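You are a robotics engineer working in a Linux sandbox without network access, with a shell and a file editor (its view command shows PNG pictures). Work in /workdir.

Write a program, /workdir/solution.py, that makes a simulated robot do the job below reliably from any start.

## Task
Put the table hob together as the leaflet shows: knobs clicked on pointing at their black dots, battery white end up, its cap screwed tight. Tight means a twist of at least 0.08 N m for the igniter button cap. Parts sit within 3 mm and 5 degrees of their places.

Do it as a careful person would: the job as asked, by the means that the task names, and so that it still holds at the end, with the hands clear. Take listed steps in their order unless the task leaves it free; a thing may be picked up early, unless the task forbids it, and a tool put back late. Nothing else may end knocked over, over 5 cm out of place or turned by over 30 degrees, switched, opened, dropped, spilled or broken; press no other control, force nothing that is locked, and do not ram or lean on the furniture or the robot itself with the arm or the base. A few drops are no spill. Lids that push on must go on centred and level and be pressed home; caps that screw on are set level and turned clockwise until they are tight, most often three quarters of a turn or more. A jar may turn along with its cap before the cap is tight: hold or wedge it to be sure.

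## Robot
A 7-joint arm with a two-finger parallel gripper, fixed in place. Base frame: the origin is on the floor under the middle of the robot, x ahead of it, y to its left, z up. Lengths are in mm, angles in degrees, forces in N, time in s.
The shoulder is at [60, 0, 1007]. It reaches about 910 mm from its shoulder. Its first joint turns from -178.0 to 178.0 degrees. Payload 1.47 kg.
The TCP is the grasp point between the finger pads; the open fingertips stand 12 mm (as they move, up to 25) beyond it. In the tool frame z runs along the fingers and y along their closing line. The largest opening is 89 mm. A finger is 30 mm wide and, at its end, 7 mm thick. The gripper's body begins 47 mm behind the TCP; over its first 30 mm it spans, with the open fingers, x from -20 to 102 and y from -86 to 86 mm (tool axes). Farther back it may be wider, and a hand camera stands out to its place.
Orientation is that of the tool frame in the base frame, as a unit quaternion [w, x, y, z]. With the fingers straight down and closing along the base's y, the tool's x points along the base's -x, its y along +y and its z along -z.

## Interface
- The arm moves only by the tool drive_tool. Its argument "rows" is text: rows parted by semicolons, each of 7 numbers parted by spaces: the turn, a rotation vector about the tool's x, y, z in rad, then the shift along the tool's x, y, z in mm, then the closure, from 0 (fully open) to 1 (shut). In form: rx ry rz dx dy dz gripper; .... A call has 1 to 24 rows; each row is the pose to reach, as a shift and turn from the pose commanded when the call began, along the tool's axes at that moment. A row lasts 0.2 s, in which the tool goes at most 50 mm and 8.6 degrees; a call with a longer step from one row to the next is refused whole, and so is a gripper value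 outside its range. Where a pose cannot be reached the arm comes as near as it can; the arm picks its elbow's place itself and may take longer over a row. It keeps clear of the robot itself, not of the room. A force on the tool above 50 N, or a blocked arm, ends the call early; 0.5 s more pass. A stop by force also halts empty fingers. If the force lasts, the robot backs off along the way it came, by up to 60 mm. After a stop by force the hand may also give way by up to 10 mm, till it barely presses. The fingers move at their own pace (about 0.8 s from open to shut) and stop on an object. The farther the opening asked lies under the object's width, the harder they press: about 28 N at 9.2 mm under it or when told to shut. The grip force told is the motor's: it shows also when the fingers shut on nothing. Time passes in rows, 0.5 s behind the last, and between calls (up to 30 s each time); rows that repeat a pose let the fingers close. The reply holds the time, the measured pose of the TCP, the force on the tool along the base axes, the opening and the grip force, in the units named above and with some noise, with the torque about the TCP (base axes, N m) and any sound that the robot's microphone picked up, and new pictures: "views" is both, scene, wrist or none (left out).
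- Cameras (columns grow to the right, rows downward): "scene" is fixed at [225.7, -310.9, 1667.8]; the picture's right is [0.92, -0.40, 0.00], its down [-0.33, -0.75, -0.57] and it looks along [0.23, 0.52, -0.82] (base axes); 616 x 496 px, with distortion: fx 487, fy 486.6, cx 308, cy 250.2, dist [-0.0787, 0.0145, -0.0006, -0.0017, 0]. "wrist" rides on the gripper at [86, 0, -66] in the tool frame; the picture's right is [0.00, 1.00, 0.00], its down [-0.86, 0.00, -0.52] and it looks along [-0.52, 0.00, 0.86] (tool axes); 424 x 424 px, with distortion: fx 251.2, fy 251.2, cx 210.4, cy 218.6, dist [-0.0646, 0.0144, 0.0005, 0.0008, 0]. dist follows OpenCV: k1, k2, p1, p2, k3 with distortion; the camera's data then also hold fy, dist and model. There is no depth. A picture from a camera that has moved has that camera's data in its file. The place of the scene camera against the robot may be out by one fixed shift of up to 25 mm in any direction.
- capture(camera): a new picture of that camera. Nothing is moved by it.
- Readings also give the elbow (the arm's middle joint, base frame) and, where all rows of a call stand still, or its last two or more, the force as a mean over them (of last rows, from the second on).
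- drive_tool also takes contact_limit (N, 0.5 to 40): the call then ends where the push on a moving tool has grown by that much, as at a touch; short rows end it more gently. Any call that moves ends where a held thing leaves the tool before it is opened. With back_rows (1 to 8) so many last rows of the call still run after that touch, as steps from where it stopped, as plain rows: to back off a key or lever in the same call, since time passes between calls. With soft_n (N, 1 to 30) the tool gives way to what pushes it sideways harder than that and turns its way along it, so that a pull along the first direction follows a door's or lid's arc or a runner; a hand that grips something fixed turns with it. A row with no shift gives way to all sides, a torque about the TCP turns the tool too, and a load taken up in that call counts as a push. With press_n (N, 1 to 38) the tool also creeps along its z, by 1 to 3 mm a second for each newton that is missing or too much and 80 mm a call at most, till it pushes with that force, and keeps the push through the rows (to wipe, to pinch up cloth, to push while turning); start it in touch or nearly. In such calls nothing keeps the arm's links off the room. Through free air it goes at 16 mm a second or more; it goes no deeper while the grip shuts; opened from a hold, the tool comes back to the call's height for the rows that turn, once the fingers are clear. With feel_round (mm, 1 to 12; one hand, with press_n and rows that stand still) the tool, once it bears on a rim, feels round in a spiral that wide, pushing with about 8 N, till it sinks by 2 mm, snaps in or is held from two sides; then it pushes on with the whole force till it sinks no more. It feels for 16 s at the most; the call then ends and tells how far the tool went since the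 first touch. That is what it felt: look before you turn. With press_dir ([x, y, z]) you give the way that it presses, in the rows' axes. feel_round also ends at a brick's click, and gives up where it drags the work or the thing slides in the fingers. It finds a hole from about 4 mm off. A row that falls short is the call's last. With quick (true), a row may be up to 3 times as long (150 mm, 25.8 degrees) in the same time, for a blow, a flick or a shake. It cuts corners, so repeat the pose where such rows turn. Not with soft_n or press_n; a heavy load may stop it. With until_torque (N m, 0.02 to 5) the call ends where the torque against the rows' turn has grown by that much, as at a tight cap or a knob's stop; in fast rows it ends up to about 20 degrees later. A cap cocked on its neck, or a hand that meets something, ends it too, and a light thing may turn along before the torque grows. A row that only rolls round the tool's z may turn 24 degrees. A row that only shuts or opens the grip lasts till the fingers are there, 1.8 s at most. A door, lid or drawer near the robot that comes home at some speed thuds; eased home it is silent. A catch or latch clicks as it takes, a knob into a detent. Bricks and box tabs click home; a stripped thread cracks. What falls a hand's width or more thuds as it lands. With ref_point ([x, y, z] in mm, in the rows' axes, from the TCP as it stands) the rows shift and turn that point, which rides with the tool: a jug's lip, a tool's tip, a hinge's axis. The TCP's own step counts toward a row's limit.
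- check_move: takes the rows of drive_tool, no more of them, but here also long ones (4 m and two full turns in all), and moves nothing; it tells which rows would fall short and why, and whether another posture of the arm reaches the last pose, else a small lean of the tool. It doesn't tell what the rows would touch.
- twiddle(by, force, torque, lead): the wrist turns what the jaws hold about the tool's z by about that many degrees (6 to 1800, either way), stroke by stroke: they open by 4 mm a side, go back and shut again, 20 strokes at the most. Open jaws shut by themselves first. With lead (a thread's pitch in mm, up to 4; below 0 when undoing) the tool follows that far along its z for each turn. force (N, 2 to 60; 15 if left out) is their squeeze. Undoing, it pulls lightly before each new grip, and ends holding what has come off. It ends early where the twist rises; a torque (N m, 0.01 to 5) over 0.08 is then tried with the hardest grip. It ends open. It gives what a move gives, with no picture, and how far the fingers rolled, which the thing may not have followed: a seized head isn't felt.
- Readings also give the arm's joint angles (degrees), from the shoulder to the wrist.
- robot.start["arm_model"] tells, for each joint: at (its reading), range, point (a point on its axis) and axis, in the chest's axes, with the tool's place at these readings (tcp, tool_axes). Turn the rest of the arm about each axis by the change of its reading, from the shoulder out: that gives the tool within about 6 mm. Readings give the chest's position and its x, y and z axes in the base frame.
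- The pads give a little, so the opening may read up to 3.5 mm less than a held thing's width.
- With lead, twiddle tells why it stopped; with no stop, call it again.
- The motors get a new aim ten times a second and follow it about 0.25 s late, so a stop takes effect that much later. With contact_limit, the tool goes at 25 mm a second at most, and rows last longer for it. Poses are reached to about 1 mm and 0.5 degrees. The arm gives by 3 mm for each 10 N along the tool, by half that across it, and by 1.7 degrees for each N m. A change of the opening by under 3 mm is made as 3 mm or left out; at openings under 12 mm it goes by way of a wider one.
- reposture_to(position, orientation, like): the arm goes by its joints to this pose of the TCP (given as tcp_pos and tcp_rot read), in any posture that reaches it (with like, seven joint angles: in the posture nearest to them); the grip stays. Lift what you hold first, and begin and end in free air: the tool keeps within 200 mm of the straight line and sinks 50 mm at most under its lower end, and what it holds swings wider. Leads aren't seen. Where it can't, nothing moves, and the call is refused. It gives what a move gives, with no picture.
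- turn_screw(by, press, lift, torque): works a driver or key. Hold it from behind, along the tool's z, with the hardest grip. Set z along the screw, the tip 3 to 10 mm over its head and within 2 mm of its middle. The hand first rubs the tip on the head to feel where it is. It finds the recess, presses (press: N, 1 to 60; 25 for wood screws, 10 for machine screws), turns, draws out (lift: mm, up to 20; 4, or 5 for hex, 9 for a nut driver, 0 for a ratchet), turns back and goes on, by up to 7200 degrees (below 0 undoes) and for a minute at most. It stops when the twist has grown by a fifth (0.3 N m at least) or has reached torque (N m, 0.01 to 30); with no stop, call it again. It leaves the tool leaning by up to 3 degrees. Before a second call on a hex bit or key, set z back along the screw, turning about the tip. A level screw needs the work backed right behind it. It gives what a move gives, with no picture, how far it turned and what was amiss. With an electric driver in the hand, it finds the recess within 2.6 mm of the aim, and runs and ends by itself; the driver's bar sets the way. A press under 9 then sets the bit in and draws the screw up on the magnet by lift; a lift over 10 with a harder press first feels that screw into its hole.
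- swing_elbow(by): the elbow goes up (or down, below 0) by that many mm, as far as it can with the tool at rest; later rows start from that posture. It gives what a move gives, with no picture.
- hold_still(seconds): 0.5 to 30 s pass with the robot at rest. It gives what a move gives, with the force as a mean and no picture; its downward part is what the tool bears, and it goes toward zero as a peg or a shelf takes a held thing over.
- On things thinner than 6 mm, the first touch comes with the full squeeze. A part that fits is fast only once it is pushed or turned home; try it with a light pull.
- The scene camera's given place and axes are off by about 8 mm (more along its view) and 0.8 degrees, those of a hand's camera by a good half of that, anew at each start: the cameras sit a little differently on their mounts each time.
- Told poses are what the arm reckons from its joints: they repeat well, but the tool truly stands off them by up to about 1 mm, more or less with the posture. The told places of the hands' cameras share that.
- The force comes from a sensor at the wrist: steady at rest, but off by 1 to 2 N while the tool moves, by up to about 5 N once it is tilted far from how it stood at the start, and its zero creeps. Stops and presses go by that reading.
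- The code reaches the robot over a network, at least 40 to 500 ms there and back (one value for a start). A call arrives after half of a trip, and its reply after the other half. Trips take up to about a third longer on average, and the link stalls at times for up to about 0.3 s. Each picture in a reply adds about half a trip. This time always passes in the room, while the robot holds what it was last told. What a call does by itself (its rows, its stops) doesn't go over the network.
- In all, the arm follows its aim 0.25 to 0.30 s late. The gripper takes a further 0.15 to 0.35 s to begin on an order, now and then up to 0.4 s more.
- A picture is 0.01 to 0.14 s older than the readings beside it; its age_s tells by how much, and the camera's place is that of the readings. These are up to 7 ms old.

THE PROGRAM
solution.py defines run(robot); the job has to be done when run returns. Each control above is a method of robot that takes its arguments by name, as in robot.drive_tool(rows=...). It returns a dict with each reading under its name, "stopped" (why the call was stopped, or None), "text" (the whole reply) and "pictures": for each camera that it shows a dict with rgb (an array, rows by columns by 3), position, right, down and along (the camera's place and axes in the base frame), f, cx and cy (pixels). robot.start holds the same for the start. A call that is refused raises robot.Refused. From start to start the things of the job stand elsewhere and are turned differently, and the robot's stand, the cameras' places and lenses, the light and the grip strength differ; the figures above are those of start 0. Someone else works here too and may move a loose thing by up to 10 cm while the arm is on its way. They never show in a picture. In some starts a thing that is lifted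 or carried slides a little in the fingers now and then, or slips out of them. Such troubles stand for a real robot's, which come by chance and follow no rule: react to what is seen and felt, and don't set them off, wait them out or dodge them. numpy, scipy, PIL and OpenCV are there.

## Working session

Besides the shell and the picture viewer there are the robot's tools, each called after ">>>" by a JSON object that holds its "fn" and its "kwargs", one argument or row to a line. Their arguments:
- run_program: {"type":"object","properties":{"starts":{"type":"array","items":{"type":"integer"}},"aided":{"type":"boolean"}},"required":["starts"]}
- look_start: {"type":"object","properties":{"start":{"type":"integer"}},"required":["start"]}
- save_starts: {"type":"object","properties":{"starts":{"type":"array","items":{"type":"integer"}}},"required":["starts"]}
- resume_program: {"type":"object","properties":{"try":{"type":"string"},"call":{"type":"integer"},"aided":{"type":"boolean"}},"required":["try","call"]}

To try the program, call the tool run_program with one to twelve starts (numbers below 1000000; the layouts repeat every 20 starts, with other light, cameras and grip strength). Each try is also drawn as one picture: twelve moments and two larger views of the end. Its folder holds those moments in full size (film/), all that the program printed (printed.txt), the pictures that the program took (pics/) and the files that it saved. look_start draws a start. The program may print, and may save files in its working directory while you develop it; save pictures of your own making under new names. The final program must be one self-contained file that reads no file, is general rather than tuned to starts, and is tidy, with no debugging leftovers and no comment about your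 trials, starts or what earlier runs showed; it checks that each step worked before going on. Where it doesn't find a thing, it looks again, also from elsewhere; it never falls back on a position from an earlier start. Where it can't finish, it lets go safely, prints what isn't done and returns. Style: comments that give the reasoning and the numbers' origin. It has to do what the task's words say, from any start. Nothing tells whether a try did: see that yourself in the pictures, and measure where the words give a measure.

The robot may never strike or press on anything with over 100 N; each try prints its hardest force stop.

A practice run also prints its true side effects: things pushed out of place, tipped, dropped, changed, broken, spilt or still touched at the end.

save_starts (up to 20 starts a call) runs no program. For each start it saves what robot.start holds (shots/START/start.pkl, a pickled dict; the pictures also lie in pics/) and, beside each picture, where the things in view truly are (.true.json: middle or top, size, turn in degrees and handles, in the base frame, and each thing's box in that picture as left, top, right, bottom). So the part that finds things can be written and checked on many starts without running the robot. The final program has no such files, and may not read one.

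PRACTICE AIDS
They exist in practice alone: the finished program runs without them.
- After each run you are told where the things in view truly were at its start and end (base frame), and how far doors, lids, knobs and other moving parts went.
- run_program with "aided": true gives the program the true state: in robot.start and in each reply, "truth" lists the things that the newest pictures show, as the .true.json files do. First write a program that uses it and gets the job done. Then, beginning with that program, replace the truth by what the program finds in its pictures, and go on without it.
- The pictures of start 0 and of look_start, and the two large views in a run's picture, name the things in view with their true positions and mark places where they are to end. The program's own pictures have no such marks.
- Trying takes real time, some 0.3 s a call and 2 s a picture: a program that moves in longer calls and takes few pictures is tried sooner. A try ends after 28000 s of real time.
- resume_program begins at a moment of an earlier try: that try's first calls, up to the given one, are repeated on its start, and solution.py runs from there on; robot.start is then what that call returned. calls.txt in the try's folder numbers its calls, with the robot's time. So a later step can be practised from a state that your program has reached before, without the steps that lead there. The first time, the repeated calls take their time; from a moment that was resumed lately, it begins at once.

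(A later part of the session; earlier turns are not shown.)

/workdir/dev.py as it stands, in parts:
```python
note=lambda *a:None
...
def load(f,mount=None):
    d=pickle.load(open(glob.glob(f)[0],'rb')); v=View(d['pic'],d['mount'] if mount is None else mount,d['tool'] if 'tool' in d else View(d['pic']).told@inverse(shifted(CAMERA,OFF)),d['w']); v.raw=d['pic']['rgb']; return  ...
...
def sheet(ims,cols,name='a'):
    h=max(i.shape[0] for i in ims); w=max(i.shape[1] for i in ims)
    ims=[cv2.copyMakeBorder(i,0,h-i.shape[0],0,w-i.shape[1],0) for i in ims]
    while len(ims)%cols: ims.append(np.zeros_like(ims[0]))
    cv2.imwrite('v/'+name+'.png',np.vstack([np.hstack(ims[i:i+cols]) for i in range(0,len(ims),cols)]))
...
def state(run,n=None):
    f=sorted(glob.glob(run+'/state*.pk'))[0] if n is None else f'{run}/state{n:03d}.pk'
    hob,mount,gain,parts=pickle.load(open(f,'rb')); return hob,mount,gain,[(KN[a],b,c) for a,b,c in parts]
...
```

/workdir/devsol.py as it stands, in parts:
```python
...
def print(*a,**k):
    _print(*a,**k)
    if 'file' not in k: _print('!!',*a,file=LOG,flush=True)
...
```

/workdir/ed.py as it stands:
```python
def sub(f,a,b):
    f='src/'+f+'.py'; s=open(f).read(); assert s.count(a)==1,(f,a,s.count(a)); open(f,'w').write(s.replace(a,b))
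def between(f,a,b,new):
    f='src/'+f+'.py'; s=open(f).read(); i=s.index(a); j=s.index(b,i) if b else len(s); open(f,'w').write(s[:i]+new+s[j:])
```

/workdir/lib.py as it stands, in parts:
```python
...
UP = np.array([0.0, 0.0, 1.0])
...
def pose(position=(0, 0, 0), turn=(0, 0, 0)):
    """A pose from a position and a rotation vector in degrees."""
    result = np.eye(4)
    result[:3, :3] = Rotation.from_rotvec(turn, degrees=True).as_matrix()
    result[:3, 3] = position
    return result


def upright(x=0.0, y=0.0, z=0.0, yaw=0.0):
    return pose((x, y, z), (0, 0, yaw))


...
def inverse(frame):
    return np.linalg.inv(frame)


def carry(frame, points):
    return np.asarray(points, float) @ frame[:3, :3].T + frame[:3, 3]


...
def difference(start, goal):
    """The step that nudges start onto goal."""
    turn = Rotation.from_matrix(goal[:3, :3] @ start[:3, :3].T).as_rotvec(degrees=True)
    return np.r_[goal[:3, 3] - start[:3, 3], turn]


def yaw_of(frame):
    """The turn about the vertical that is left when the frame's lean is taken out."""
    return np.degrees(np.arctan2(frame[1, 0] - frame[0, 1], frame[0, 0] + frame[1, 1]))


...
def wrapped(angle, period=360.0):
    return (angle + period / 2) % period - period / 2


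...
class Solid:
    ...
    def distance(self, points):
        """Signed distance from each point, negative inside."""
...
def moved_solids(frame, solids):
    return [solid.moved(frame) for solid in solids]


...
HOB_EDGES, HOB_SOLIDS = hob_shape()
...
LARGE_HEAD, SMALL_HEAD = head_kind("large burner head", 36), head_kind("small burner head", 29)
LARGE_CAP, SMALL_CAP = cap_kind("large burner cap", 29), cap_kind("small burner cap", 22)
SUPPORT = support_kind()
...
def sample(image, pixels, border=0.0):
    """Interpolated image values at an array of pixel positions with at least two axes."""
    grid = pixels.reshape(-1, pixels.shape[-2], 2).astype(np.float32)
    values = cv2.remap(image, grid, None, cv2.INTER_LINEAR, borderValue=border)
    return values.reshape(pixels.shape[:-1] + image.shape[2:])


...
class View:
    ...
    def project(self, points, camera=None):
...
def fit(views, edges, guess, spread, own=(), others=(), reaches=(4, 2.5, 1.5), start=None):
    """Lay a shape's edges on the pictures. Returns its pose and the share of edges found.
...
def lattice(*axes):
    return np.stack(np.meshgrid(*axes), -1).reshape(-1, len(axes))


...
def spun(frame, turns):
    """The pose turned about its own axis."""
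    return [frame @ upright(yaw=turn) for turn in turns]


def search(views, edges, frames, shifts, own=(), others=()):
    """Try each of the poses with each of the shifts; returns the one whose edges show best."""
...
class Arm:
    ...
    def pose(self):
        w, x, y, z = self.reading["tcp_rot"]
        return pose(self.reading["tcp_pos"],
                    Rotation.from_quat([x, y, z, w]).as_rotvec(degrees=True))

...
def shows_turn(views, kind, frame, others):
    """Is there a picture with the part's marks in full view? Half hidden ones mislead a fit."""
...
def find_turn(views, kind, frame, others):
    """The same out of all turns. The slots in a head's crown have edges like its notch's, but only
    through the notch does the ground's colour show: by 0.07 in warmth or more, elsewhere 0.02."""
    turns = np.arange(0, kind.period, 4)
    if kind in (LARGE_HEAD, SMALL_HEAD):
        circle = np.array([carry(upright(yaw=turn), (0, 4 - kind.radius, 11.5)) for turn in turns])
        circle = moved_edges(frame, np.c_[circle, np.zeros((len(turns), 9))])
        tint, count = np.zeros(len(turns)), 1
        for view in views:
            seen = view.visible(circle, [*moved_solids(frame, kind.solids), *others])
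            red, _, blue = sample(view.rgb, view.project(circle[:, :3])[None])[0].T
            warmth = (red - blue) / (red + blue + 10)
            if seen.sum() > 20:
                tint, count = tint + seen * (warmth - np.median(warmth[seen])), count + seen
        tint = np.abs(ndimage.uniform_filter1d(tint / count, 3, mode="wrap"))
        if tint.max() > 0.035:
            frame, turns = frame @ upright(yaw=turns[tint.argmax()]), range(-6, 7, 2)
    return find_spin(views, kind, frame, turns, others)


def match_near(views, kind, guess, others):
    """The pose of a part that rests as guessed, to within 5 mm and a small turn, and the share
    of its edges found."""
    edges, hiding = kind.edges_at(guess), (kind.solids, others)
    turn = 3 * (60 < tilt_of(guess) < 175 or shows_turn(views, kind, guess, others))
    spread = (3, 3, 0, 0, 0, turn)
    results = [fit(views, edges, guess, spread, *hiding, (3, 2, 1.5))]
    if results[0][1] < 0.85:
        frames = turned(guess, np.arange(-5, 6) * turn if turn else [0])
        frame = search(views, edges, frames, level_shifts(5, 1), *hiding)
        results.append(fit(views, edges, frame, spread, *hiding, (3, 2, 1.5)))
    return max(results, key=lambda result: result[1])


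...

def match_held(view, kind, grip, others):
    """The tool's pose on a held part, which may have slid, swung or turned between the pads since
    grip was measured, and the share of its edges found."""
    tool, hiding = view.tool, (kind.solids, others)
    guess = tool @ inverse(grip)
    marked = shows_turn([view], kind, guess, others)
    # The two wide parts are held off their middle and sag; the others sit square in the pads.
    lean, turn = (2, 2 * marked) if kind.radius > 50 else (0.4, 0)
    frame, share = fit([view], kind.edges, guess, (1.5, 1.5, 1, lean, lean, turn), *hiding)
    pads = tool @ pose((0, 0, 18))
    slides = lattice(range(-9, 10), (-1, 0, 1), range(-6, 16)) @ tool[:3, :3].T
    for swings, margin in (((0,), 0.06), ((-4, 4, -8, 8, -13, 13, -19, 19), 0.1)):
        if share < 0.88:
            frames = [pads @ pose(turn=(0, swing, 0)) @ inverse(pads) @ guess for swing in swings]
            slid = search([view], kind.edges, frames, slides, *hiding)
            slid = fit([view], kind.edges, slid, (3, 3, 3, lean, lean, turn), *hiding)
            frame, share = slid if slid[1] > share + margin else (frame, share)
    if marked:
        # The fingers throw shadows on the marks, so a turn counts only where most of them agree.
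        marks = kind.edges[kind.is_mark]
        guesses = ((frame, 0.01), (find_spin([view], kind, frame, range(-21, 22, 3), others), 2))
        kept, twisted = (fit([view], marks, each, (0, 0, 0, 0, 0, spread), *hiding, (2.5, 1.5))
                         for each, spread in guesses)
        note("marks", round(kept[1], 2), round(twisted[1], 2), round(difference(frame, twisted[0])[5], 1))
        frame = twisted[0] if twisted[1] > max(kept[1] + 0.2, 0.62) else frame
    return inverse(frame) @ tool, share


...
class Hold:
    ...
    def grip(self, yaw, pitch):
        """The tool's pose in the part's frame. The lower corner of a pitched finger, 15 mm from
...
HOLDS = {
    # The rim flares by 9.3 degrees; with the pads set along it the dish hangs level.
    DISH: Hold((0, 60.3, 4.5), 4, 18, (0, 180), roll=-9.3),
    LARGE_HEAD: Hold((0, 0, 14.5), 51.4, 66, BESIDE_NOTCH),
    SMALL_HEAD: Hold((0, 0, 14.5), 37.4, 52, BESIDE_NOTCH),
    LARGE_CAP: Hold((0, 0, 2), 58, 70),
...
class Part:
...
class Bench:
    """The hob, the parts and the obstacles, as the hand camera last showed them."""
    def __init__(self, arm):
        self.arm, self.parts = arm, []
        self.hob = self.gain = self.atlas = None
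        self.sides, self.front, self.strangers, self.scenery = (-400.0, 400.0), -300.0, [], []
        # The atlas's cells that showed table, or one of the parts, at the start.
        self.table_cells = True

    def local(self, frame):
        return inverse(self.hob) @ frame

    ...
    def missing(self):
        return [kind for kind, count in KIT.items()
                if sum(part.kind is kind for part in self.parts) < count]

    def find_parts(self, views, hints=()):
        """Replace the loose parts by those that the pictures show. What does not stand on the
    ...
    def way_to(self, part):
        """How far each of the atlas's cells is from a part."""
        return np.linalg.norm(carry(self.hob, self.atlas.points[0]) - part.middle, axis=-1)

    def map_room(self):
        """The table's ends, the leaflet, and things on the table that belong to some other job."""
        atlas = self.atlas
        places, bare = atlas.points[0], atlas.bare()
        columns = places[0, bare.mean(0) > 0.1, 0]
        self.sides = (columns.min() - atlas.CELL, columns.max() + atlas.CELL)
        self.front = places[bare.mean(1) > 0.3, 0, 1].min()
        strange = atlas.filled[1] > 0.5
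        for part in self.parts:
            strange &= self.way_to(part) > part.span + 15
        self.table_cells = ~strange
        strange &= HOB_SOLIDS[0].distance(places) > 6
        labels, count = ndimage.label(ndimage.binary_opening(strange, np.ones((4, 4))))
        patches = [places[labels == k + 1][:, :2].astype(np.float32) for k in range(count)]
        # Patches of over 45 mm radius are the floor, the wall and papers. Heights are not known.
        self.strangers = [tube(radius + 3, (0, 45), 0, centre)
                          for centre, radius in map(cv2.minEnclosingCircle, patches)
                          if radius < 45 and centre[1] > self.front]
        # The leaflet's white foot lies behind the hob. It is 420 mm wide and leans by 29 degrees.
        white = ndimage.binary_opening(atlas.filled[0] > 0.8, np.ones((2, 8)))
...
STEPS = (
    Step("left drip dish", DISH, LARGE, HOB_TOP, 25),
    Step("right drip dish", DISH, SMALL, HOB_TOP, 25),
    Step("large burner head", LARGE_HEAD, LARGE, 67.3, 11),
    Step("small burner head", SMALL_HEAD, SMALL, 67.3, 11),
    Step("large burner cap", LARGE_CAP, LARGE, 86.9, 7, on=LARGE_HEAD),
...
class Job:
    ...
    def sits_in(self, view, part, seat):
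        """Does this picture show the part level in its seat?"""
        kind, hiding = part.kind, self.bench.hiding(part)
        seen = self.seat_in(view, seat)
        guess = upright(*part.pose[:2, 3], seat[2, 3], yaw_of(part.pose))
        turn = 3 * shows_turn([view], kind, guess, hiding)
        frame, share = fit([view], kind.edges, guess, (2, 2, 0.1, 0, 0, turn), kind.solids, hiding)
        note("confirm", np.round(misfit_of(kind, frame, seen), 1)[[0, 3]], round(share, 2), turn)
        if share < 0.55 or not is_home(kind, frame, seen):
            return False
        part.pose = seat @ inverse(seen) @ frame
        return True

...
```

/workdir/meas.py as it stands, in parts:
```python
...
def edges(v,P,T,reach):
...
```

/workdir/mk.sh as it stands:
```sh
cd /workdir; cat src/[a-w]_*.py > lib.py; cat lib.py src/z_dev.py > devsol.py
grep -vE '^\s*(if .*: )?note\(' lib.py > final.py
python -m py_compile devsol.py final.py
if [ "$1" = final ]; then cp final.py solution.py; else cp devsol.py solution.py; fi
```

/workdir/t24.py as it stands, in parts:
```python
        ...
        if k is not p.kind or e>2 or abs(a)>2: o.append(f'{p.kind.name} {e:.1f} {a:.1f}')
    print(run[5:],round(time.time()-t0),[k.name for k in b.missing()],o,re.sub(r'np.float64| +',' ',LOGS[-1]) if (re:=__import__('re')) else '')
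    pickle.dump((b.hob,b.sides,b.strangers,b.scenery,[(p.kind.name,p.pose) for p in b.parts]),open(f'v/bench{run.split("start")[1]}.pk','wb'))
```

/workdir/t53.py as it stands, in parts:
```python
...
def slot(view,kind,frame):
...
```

View /workdir/v/a.png

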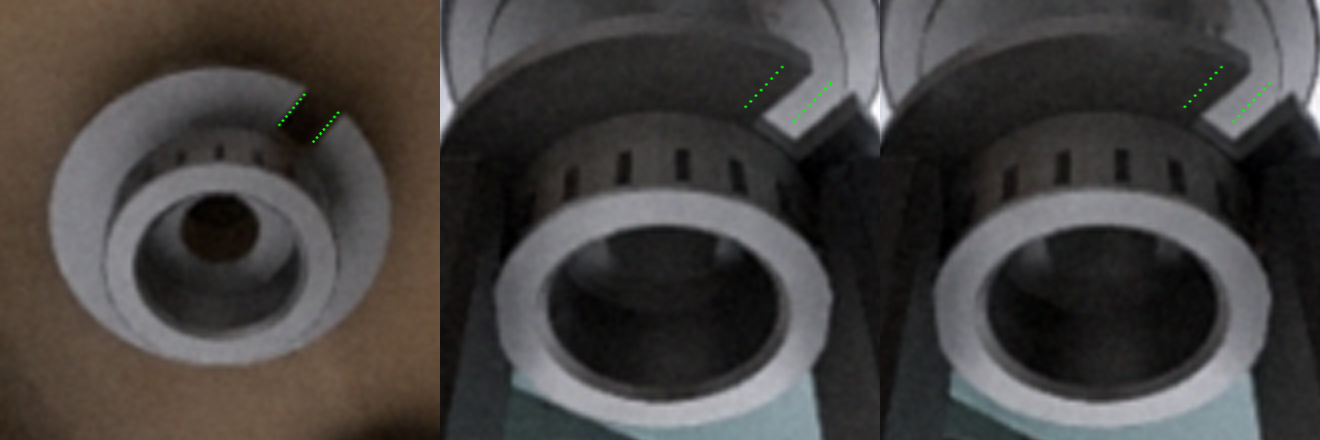

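```bash
cd /workdir && python - <<'E'
import glob,re
n=0
for r in sorted(glob.glob('runs/0[23]*')):
    try: L=open(r+'/log.txt').read()
    except: continue
    for s in re.split(r'(?=STEP )',L):
        if not re.match(r'STEP \w+ (knob|pan)',s): continue
        for m,h in re.findall(r'marks (.*)\nheld \[(.*?)\]',s):
            a=list(map(float,m.split())); n+=1; t=float(h.split()[-1])
            if a[1]>a[0]+0.2 or abs(t)>2: print(r[5:],s[5:18],a,t, re.findall(r'confirm \[(.*?)\]',s))
print(n)
E
```

```text
270
```

```bash
cd /workdir && python - <<'E'
exec(open('ed.py').read())
between('f_parts','    marked = shows_turn([view], kind, guess, others)','    frame, share = fit([view], kind.edges, guess, (1.5','''    # The two wide parts are held off their middle and sag; the others sit square in the pads.
    lean, turn = (2, 2 * shows_turn([view], kind, guess, others)) if kind.radius > 50 else (0.4, 0)
''')
between('f_parts','    if marked:','    return inverse(frame) @ tool, share','''    if kind in SLOTS:
        frame = turn_by_slots(view, kind, frame, others)
''')
sub('f_parts','def match_near(','''def turn_by_slots(view, kind, frame, others):
    """A head's pose with its turn set right. Under the hand its notch lies in shadow, but the dark
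    slots round its crown tell the turn to half a degree, up to a whole number of slots."""
    count = SLOTS[kind]
    angles = np.linspace(0, 2 * np.pi, 16 * count, endpoint=False)
    out = np.c_[np.cos(angles), np.sin(angles), 0 * angles]
    pixels = view.project(carry(frame, out * (kind.radius - 9.9) + 22 * UP))[None]
    eye = carry(inverse(frame), view.camera[:3, 3]) * (1, 1, 0)
    weight = np.maximum(out @ eye / np.linalg.norm(eye) - 0.7, 0) * sample(view.mask, pixels)[0]
    light = np.log(sample(view.rgb, pixels)[0].sum(1) + 10)
    dark = ndimage.uniform_filter1d(light, 16, mode="wrap") - light
    wave = (weight * dark) @ np.exp(1j * count * angles)
    # The slots make the brightness swing by 3 % from afar and by over 10 % in the hand.
    if abs(wave) <= 0.02 * weight.sum():
        return frame
    turns = (np.degrees(np.angle(wave)) + np.array([0, -360, 360])) / count

    def merit(turn):
        """The notch decides between neighbouring slots; a small turn is the likelier one."""
        share = fit([view], kind.edges[kind.is_mark], frame @ upright(yaw=turn),
                    (0, 0, 0, 0, 0, 0.3), kind.solids, others, (2,))[1]
        return share - abs(turn) / 35

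    note("slots", turns[0].round(1), round(abs(wave) / weight.sum(), 2), [round(merit(t), 2) for t in turns])
    return frame @ upright(yaw=max(turns, key=merit))


def match_near(''')
sub('f_parts','    if kind in (LARGE_HEAD, SMALL_HEAD):','    if kind in SLOTS:')
sub('b_model','LARGE_CAP, SMALL_CAP = cap_kind','''# How many slots there are round each head's crown; one lies on its x axis.
SLOTS = {LARGE_HEAD: 27, SMALL_HEAD: 20}
LARGE_CAP, SMALL_CAP = cap_kind''')
sub('i_job','''        turn = 3 * shows_turn([view], kind, guess, hiding)
        frame, share = fit([view], kind.edges, guess, (2, 2, 0.1, 0, 0, turn), kind.solids, hiding)
''','''        turn = 3 * (kind not in SLOTS and shows_turn([view], kind, guess, hiding))
        frame, share = fit([view], kind.edges, guess, (2, 2, 0.1, 0, 0, turn), kind.solids, hiding)
        if kind in SLOTS:
            frame = turn_by_slots(view, kind, frame, hiding)
''')
E
sh mk.sh; cat > t55.py <<'E'
import re
from dev import *
import dev
N=[]
dev.note=lambda *a:N.append(a)
rows=[]
for r in sorted(glob.glob('runs/0[23]*')):
    try: L=open(r+'/log.txt').read()
    except: continue
    if int(r[5:8])<22: continue
    hob=None
    for s in re.split(r'(?=STEP )',L):
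        m=re.match(r'STEP (\w+) burner head',s); rv=s.startswith('STEP review')
        if rv:
            hob=state(r)[0]
            solids=moved_solids(hob,HOB_SOLIDS)
            for f in glob.glob(r+'/*_review.pkl')[:2]:
                v=load(f)
                for st in STEPS[2:4]:
                    others=[x for s2 in STEPS if s2 is not st for x in moved_solids(hob@s2.seat,s2.kind.solids)]
                    seat=hob@st.seat; fr,sh=fit([v],st.kind.edges,seat,(2,2,.1,0,0,0),st.kind.solids,others); N.clear()
                    e=wrapped(yaw_of(turn_by_slots(v,st.kind,fr,others))-yaw_of(seat))
                    if abs(e)>2.5: print('review',r[5:],st.words,round(sh,2),round(e,1),N)
        if not m or 'DROP' in s or '!!' in s: continue
        kind=LARGE_HEAD if m.group(1)=='large' else SMALL_HEAD
        g=re.search(r'gripped \S+ (\S+) (\S+)',s)
        files=[glob.glob(f'{r}/{int(n):03d}_*.pkl') for n in re.findall(r'\[(\d+)\] ',s)]; files=[f[0] for f in files if f]
        cg=[f for f in files if 'check_grip' in f]; fi=[f for f in files if 'finish' in f]
        if not(g and cg and fi) or int(g.group(2))>3: continue
        hob=state(r)[0]; seat=hob@[st for st in STEPS if st.kind is kind][0].seat
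        v=load(cg[0]); g0=HOLDS[kind].grip(int(g.group(1)),0); N.clear(); g1,sh=match_held(v,kind,g0,[]); t=wrapped(yaw_of(v.tool@inverse(g1))-yaw_of(v.tool@inverse(g0))); n1=N[:]
        # a made-up twist of 8 degrees either way must be found too
        tw=[wrapped(yaw_of(v.tool@inverse(match_held(v,kind,upright(yaw=d)@g0,[])[0]))-yaw_of(v.tool@inverse(g0)))-t for d in (-8,8)]
        v=load(fi[-1]); f,sh2=fit([v],kind.edges,seat,(2,2,.1,0,0,0),kind.solids); N.clear(); e=wrapped(yaw_of(turn_by_slots(v,kind,f,moved_solids(hob,HOB_SOLIDS)))-yaw_of(seat))
        rows.append((kind is LARGE_HEAD,int(g.group(1)),t,e,sh,sh2))
        if abs(t)>2 or abs(e)>2.5 or max(map(abs,tw))>1 or sh<0.55 or sh2<0.62: print(r[5:],m.group(1),g.group(1),round(t,1),round(sh,2),n1[0][-1],'final',round(e,1),round(sh2,2),np.round(tw,1))
R=np.array(rows)
for k in sorted(set(map(tuple,R[:,:2]))):
    x=R[(R[:,:2]==k).all(1)]; print(np.array(k),len(x),'t',np.median(x[:,2]).round(2),x[:,2].std().round(2))
E
python t55.py 2>&1 | sed 's/np.float64//g' | cut -c1-200 | tail -70
```

```text
022_start24 large 125 0.6 0.66 [(0.13), (-0.11), (-0.4)] final 3.5 0.77 [  0.  -13.3]
022_start24 small 107 0.3 0.59 [(0.39), (-0.51), (-0.31)] final 0.3 0.89 [1.1 0.9]
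022_start30 small 107 -0.1 0.66 [(0.6), (-0.42), (-0.43)] final -0.9 0.87 [1.  1.2]
022_start33 small 55 0.8 0.76 [(0.43), (-0.44), (-0.39)] final 1.1 0.95 [-1. -1.]
022_start36 small 107 -0.2 0.62 [(0.75), (-0.42), (-0.43)] final -0.7 0.83 [1.6 1.6]
022_start39 small 73 0.5 0.6 [(0.74), (-0.38), (-0.48)] final 0.1 0.89 [-2.1  0.1]
023_start4000 small 125 -0.2 0.64 [(0.54), (-0.37), (-0.46)] final -0.3 0.84 [1.7 1.4]
023_start4011 small 107 -0.1 0.8 [(0.75), (-0.52), (-0.3)] final -0.1 0.88 [1.2 1.2]
025_start5003 large 73 -0.7 0.71 [(0.18), (-0.11), (-0.06)] final -1.6 0.75 [ 13.3 -13.1]
026_start4008 small 73 0.0 0.73 [(0.55), (-0.22), (-0.41)] final 0.1 0.92 [-0.7 -1. ]
026_start5003 large 73 -0.5 0.73 [(0.19), (-0.23), (-0.12)] final -1.1 0.66 [ 13.3 -13.3]
026_start5004 large 125 0.2 0.76 [(0.69), (-0.12), (-0.39)] final -0.6 0.92 [  0.3 -13. ]
027_start40 small 125 0.1 0.53 [(0.7), (-0.36), (-0.52)] final -1.2 0.76 [1.1 0.9]
027_start56 small 107 0.1 0.79 [(0.7), (-0.41), (-0.43)] final -0.1 0.86 [1.2 1.1]
027_start58 small -90 -1.1 0.82 [(-0.03), (-0.55), (-0.48)] final -1.1 0.92 [17.8 -0.2]
027_start59 small 73 -1.4 0.59 [(0.51), (-0.35), (-0.32)] final -0.5 0.8 [-1.4 -0.7]
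033_start47 large 73 -0.5 0.66 [(0.13), (-0.4), (-0.17)] final -0.8 0.86 [13.3 -0.1]
034_start80 small 125 -0.6 0.57 [(0.63), (-0.38), (-0.5)] final 4.1 0.84 [0.6 0.3]
review 034_start80 small burner head 0.63 4.6 [('slots', (4.6), (0.12), [(0.57), (-0.38), (-0.65)])]
034_start82 small 125 -0.6 0.77 [(0.48), (-0.38), (-0.45)] final -0.9 0.83 [1.3 1.5]
034_start83 large 73 -0.5 0.63 [(0.34), (-0.27), (-0.12)] final -0.2 0.88 [13.3 -0.2]
034_start85 small -90 -1.0 0.83 [(-0.03), (-0.54), (-0.49)] final -0.4 0.53 [18.  0.]
034_start86 small 125 -6.9 0.68 [(0.45), (-0.71), (-0.32)] final -0.8 0.8 [-0.1 -1.2]
review 034_start87 large burner head 0.68 -14.0 [('slots', (-0.6), (0.07), [(0.13), (0.15), (-0.21)])]
034_start89 large 73 -2.0 0.77 [(0.69), (-0.23), (-0.07)] final 1.8 0.85 [-0.   0.2]
034_start89 small 73 -1.2 0.47 [(0.47), (-0.34), (-0.38)] final -0.6 0.93 [-1.3 -0.2]
[  0. -90.] 3 t -1.0 0.64
[ 0. 55.] 2 t 0.73 0.03
[ 0. 73.] 18 t 0.0 0.48
[  0. 107.] 17 t 0.05 0.2
[  0. 125.] 7 t -0.25 2.33
[ 1. 73.] 38 t -0.46 0.53
[  1. 125.] 6 t 0.27 0.17
```

```bash
cd /workdir && python - <<'E'
exec(open('ed.py').read())
between('f_parts','def turn_by_slots(','def match_near(','''def turn_by_slots(view, kind, frame):
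    """A head's pose with its turn set right to the nearest slot. Under the hand its notch lies in
    shadow, but the dark slots round its crown tell the turn to half a degree."""
    count = SLOTS[kind]
    angles = np.linspace(0, 2 * np.pi, 16 * count, endpoint=False)
    out = np.c_[np.cos(angles), np.sin(angles), 0 * angles]
    pixels = view.project(carry(frame, out * (kind.radius - 9.9) + 22 * UP))[None]
    eye = carry(inverse(frame), view.camera[:3, 3]) * (1, 1, 0)
    weight = np.maximum(out @ eye / np.linalg.norm(eye) - 0.7, 0) * sample(view.mask, pixels)[0]
    light = np.log(sample(view.rgb, pixels)[0].sum(1) + 10)
    dark = ndimage.uniform_filter1d(light, 16, mode="wrap") - light
    wave = (weight * dark) @ np.exp(1j * count * angles)
    # Slots in sight make the brightness swing by 3 % or more.
    turn = np.degrees(np.angle(wave)) / count if abs(wave) > 0.02 * weight.sum() else 0
    return frame @ upright(yaw=turn)


''')
between('f_parts','def match_held(','    return inverse(frame) @ tool, share','''def match_held(view, kind, grip, others):
    """The tool's pose on a held part, which may have slid, swung or turned between the pads since
    grip was measured, and the share of its edges found."""
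    tool, hiding = view.tool, (kind.solids, others)
    guess = tool @ inverse(grip)
    edges = kind.edges[~kind.is_mark] if kind in SLOTS else kind.edges
    # The two wide parts are held off their middle and sag; the others sit square in the pads.
    lean, turn = (2, 2 * shows_turn([view], kind, guess, others)) if kind.radius > 50 else (0.4, 0)
    frame, share = fit([view], edges, guess, (1.5, 1.5, 1, lean, lean, turn), *hiding)
    pads = tool @ pose((0, 0, 18))
    slides = lattice(range(-9, 10), (-1, 0, 1), range(-6, 16)) @ tool[:3, :3].T
    for swings, margin in (((0,), 0.06), ((-4, 4, -8, 8, -13, 13, -19, 19), 0.1)):
        if share < 0.88:
            frames = [pads @ pose(turn=(0, swing, 0)) @ inverse(pads) @ guess for swing in swings]
            slid = search([view], edges, frames, slides, *hiding)
            slid = fit([view], edges, slid, (3, 3, 3, lean, lean, turn), *hiding)
            frame, share = slid if slid[1] > share + margin else (frame, share)

    def notch_merit(head):
        """The notch decides between neighbouring slots, and a small turn is the likelier one."""
        found = fit([view], kind.edges[kind.is_mark], head, (0, 0, 0, 0, 0, 0.3), *hiding, (2,))[1]
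        return found - abs(difference(guess, head)[5]) / 25

    if kind in SLOTS:
        neighbours = np.array([0, -360, 360]) / SLOTS[kind]
        frame = max(spun(turn_by_slots(view, kind, frame), neighbours), key=notch_merit)
''')
sub('i_job','frame = turn_by_slots(view, kind, frame, hiding)','frame = turn_by_slots(view, kind, frame)')
E
sh mk.sh; sed -i 's/turn_by_slots(v,st.kind,fr,others)/turn_by_slots(v,st.kind,fr)/; s/turn_by_slots(v,kind,f,moved_solids(hob,HOB_SOLIDS))/turn_by_slots(v,kind,f)/; s/n1\[0\]\[-1\],//' t55.py; python t55.py 2>&1 | sed 's/np.float64//g' | cut -c1-200 | tail -70
```

```text
022_start24 large 125 0.7 0.76 final 3.5 0.77 [ -0.  -13.3]
022_start28 small 73 -0.5 0.53 final 0.1 0.79 [-0.  -0.1]
022_start29 large 73 -1.4 0.69 final -0.5 0.84 [13.4  0.1]
022_start39 small 73 -1.1 0.54 final 0.1 0.89 [0.8 0.6]
025_start5003 large 73 -0.6 0.78 final -1.6 0.75 [ 13.2 -13.2]
026_start5003 large 73 -0.4 0.83 final -1.1 0.66 [ 13.2 -13.4]
027_start40 small 125 1.0 0.54 final -1.2 0.76 [ 0.1 -0.2]
027_start58 small -90 -1.1 0.82 final -1.1 0.92 [17.8 -0.2]
033_start47 large 73 -0.5 0.75 final -0.8 0.86 [13.3 -0.1]
034_start80 small 125 0.2 0.64 final 4.1 0.84 [-0.2 -0.5]
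review 034_start80 small burner head 0.63 4.6 []
034_start83 large 73 -0.6 0.69 final -0.2 0.88 [13.4 -0. ]
034_start85 small -90 -1.0 0.83 final -0.4 0.53 [18.  0.]
034_start86 small 125 -6.9 0.85 final -0.8 0.8 [-0.2 -0.3]
[  0. -90.] 3 t -1.0 0.64
[ 0. 55.] 2 t -0.1 0.43
[ 0. 73.] 18 t -0.72 0.44
[  0. 107.] 17 t 0.88 0.32
[  0. 125.] 7 t 0.77 2.73
[ 1. 73.] 38 t -0.56 0.47
[  1. 125.] 6 t 0.6 0.1
```

```bash
cd /workdir && grep -n "fallen\|ROOM" runs/034_start82/log.txt | head -20; cat > t56.py <<'E'
from dev import *
r='runs/034_start82'; hob,mount,gain,P=state(r)
views=[load(f,mount) for f in sorted(glob.glob(r+'/0*.pkl'))[:10]]
b=Bench(None); b.hob,b.gain=hob,gain; b.find_parts(views); b.map_room()
a=b.atlas
im=np.dstack([a.filled[1]*255,np.minimum(a.count[1],4)*60,b.table_cells*120]).astype(np.uint8)[::-1]
sheet([cv2.resize(im,None,fx=3,fy=3,interpolation=0)],1); print(b.sides,b.front,[(s.frame[:2,3].round(),round(s.half[0])) for s in b.strangers])
E
python t56.py
```

```text
5:ROOM (np.float64(-390.0), np.float64(540.0)) 8 [-195.  139.    2.] [231. 208.   2.] 1492
114:fallen knob 0.7 0.6 [495.  90.  17.] 8
119:fallen knob 0.88 0.8 [532. -37.  13.] 22
124:fallen knob 0.91 0.83 [499.  87.  15.] 8
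131:fallen knob 0.97 0.62 [490.  91.  25.] 15
138:fallen knob 1.05 0.7 [483.  88.  33.] 22
145:fallen knob 1.09 0.74 [481.  90.  31.] 25
150:fallen knob 1.11 0.76 [474.  87.  40.] 29
155:fallen knob 0.95 0.6 [472.  84.  40.] 35
160:fallen knob 1.24 0.89 [472.  89.  36.] 41
(np.float64(-390.0), np.float64(540.0)) -305.0 [(array([ 424., -228.]), 25), (array([ 432., -136.]), 17), (array([440., -30.]), 24), (array([-46., 193.]), 15), (array([-102.,  200.]), 13), (array([-72., 200.]), 13), (array([-16., 200.]), 14), (array([112., 204.]), 9)]
```

View /workdir/v/a.png

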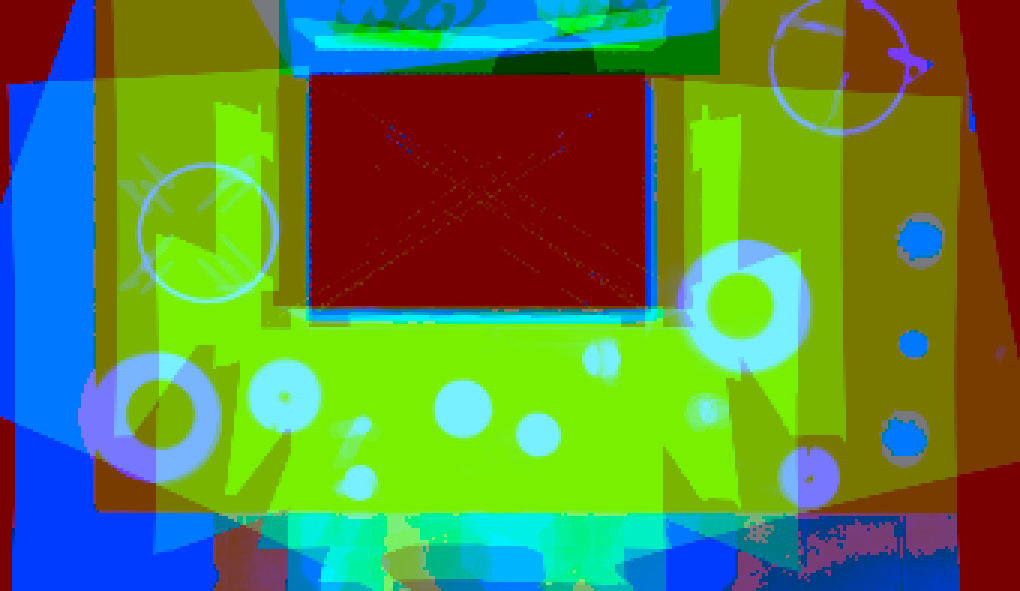

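```bash
cd /workdir && python - <<'E'
exec(open('ed.py').read())
sub('h_bench','''        for part in self.parts:
            strange &= self.way_to(part) > part.span + 15
        self.table_cells = ~strange
''','''        # What shows at the rim of the pictures may be a piece of anything. So from now on parts are
        # looked for within that rim, and within the 100 mm by which someone may move them.
        seen = (atlas.count[1] > 0.5) | (HOB_SOLIDS[0].distance(places) < 30)
        self.table_cells = ndimage.binary_erosion(seen, iterations=5, border_value=1)
        for part in self.parts:
            strange &= self.way_to(part) > part.span + 15
            self.table_cells |= self.way_to(part) < 110
        self.table_cells &= ~strange
''')
sub('h_bench',"# The atlas's cells that showed table, or one of the parts, at the start.","# The atlas's cells in which one of the parts can lie.")
E
sh mk.sh; cat >> t56.py <<'E'
b.parts=[Part(k,f) for k,f,s in state(r,int(sorted(glob.glob(r+'/state*'))[1][-6:-3]))[3] if s]
for p in b.parts: p.seated=True
n=int(sorted(glob.glob(r+'/state*'))[1][-6:-3]); views=[pic(r,k) for k in range(n-8,n+1)]
b.find_parts(views); print([(p.kind.name,b.local(p.pose)[:3,3].round()) for p in b.parts if not p.seated],[k.name for k in b.missing()])
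E
python t56.py
```

```text
(np.float64(-390.0), np.float64(540.0)) -305.0 [(array([ 424., -228.]), 25), (array([ 432., -136.]), 17), (array([440., -30.]), 24), (array([-46., 193.]), 15), (array([-102.,  200.]), 13), (array([-72., 200.]), 13), (array([-16., 200.]), 14), (array([112., 204.]), 9)]
[('small burner cap', array([  56., -224.,    0.])), ('large burner cap', array([ -18., -198.,    0.])), ('knob', array([-122., -274.,    0.])), ('igniter button cap', array([ 220., -198.,    0.])), ('pan support', array([-275.,  -24.,    0.])), ('knob', array([ 120., -150.,    0.])), ('large burner head', array([-194., -186.,    0.])), ('small burner head', array([ 325., -265.,    0.])), ('drip dish', array([ 303., -159.,    0.])), ('battery', array([-120., -217.,    0.])), ('pan support', array([359., 145.,   0.]))] []
```

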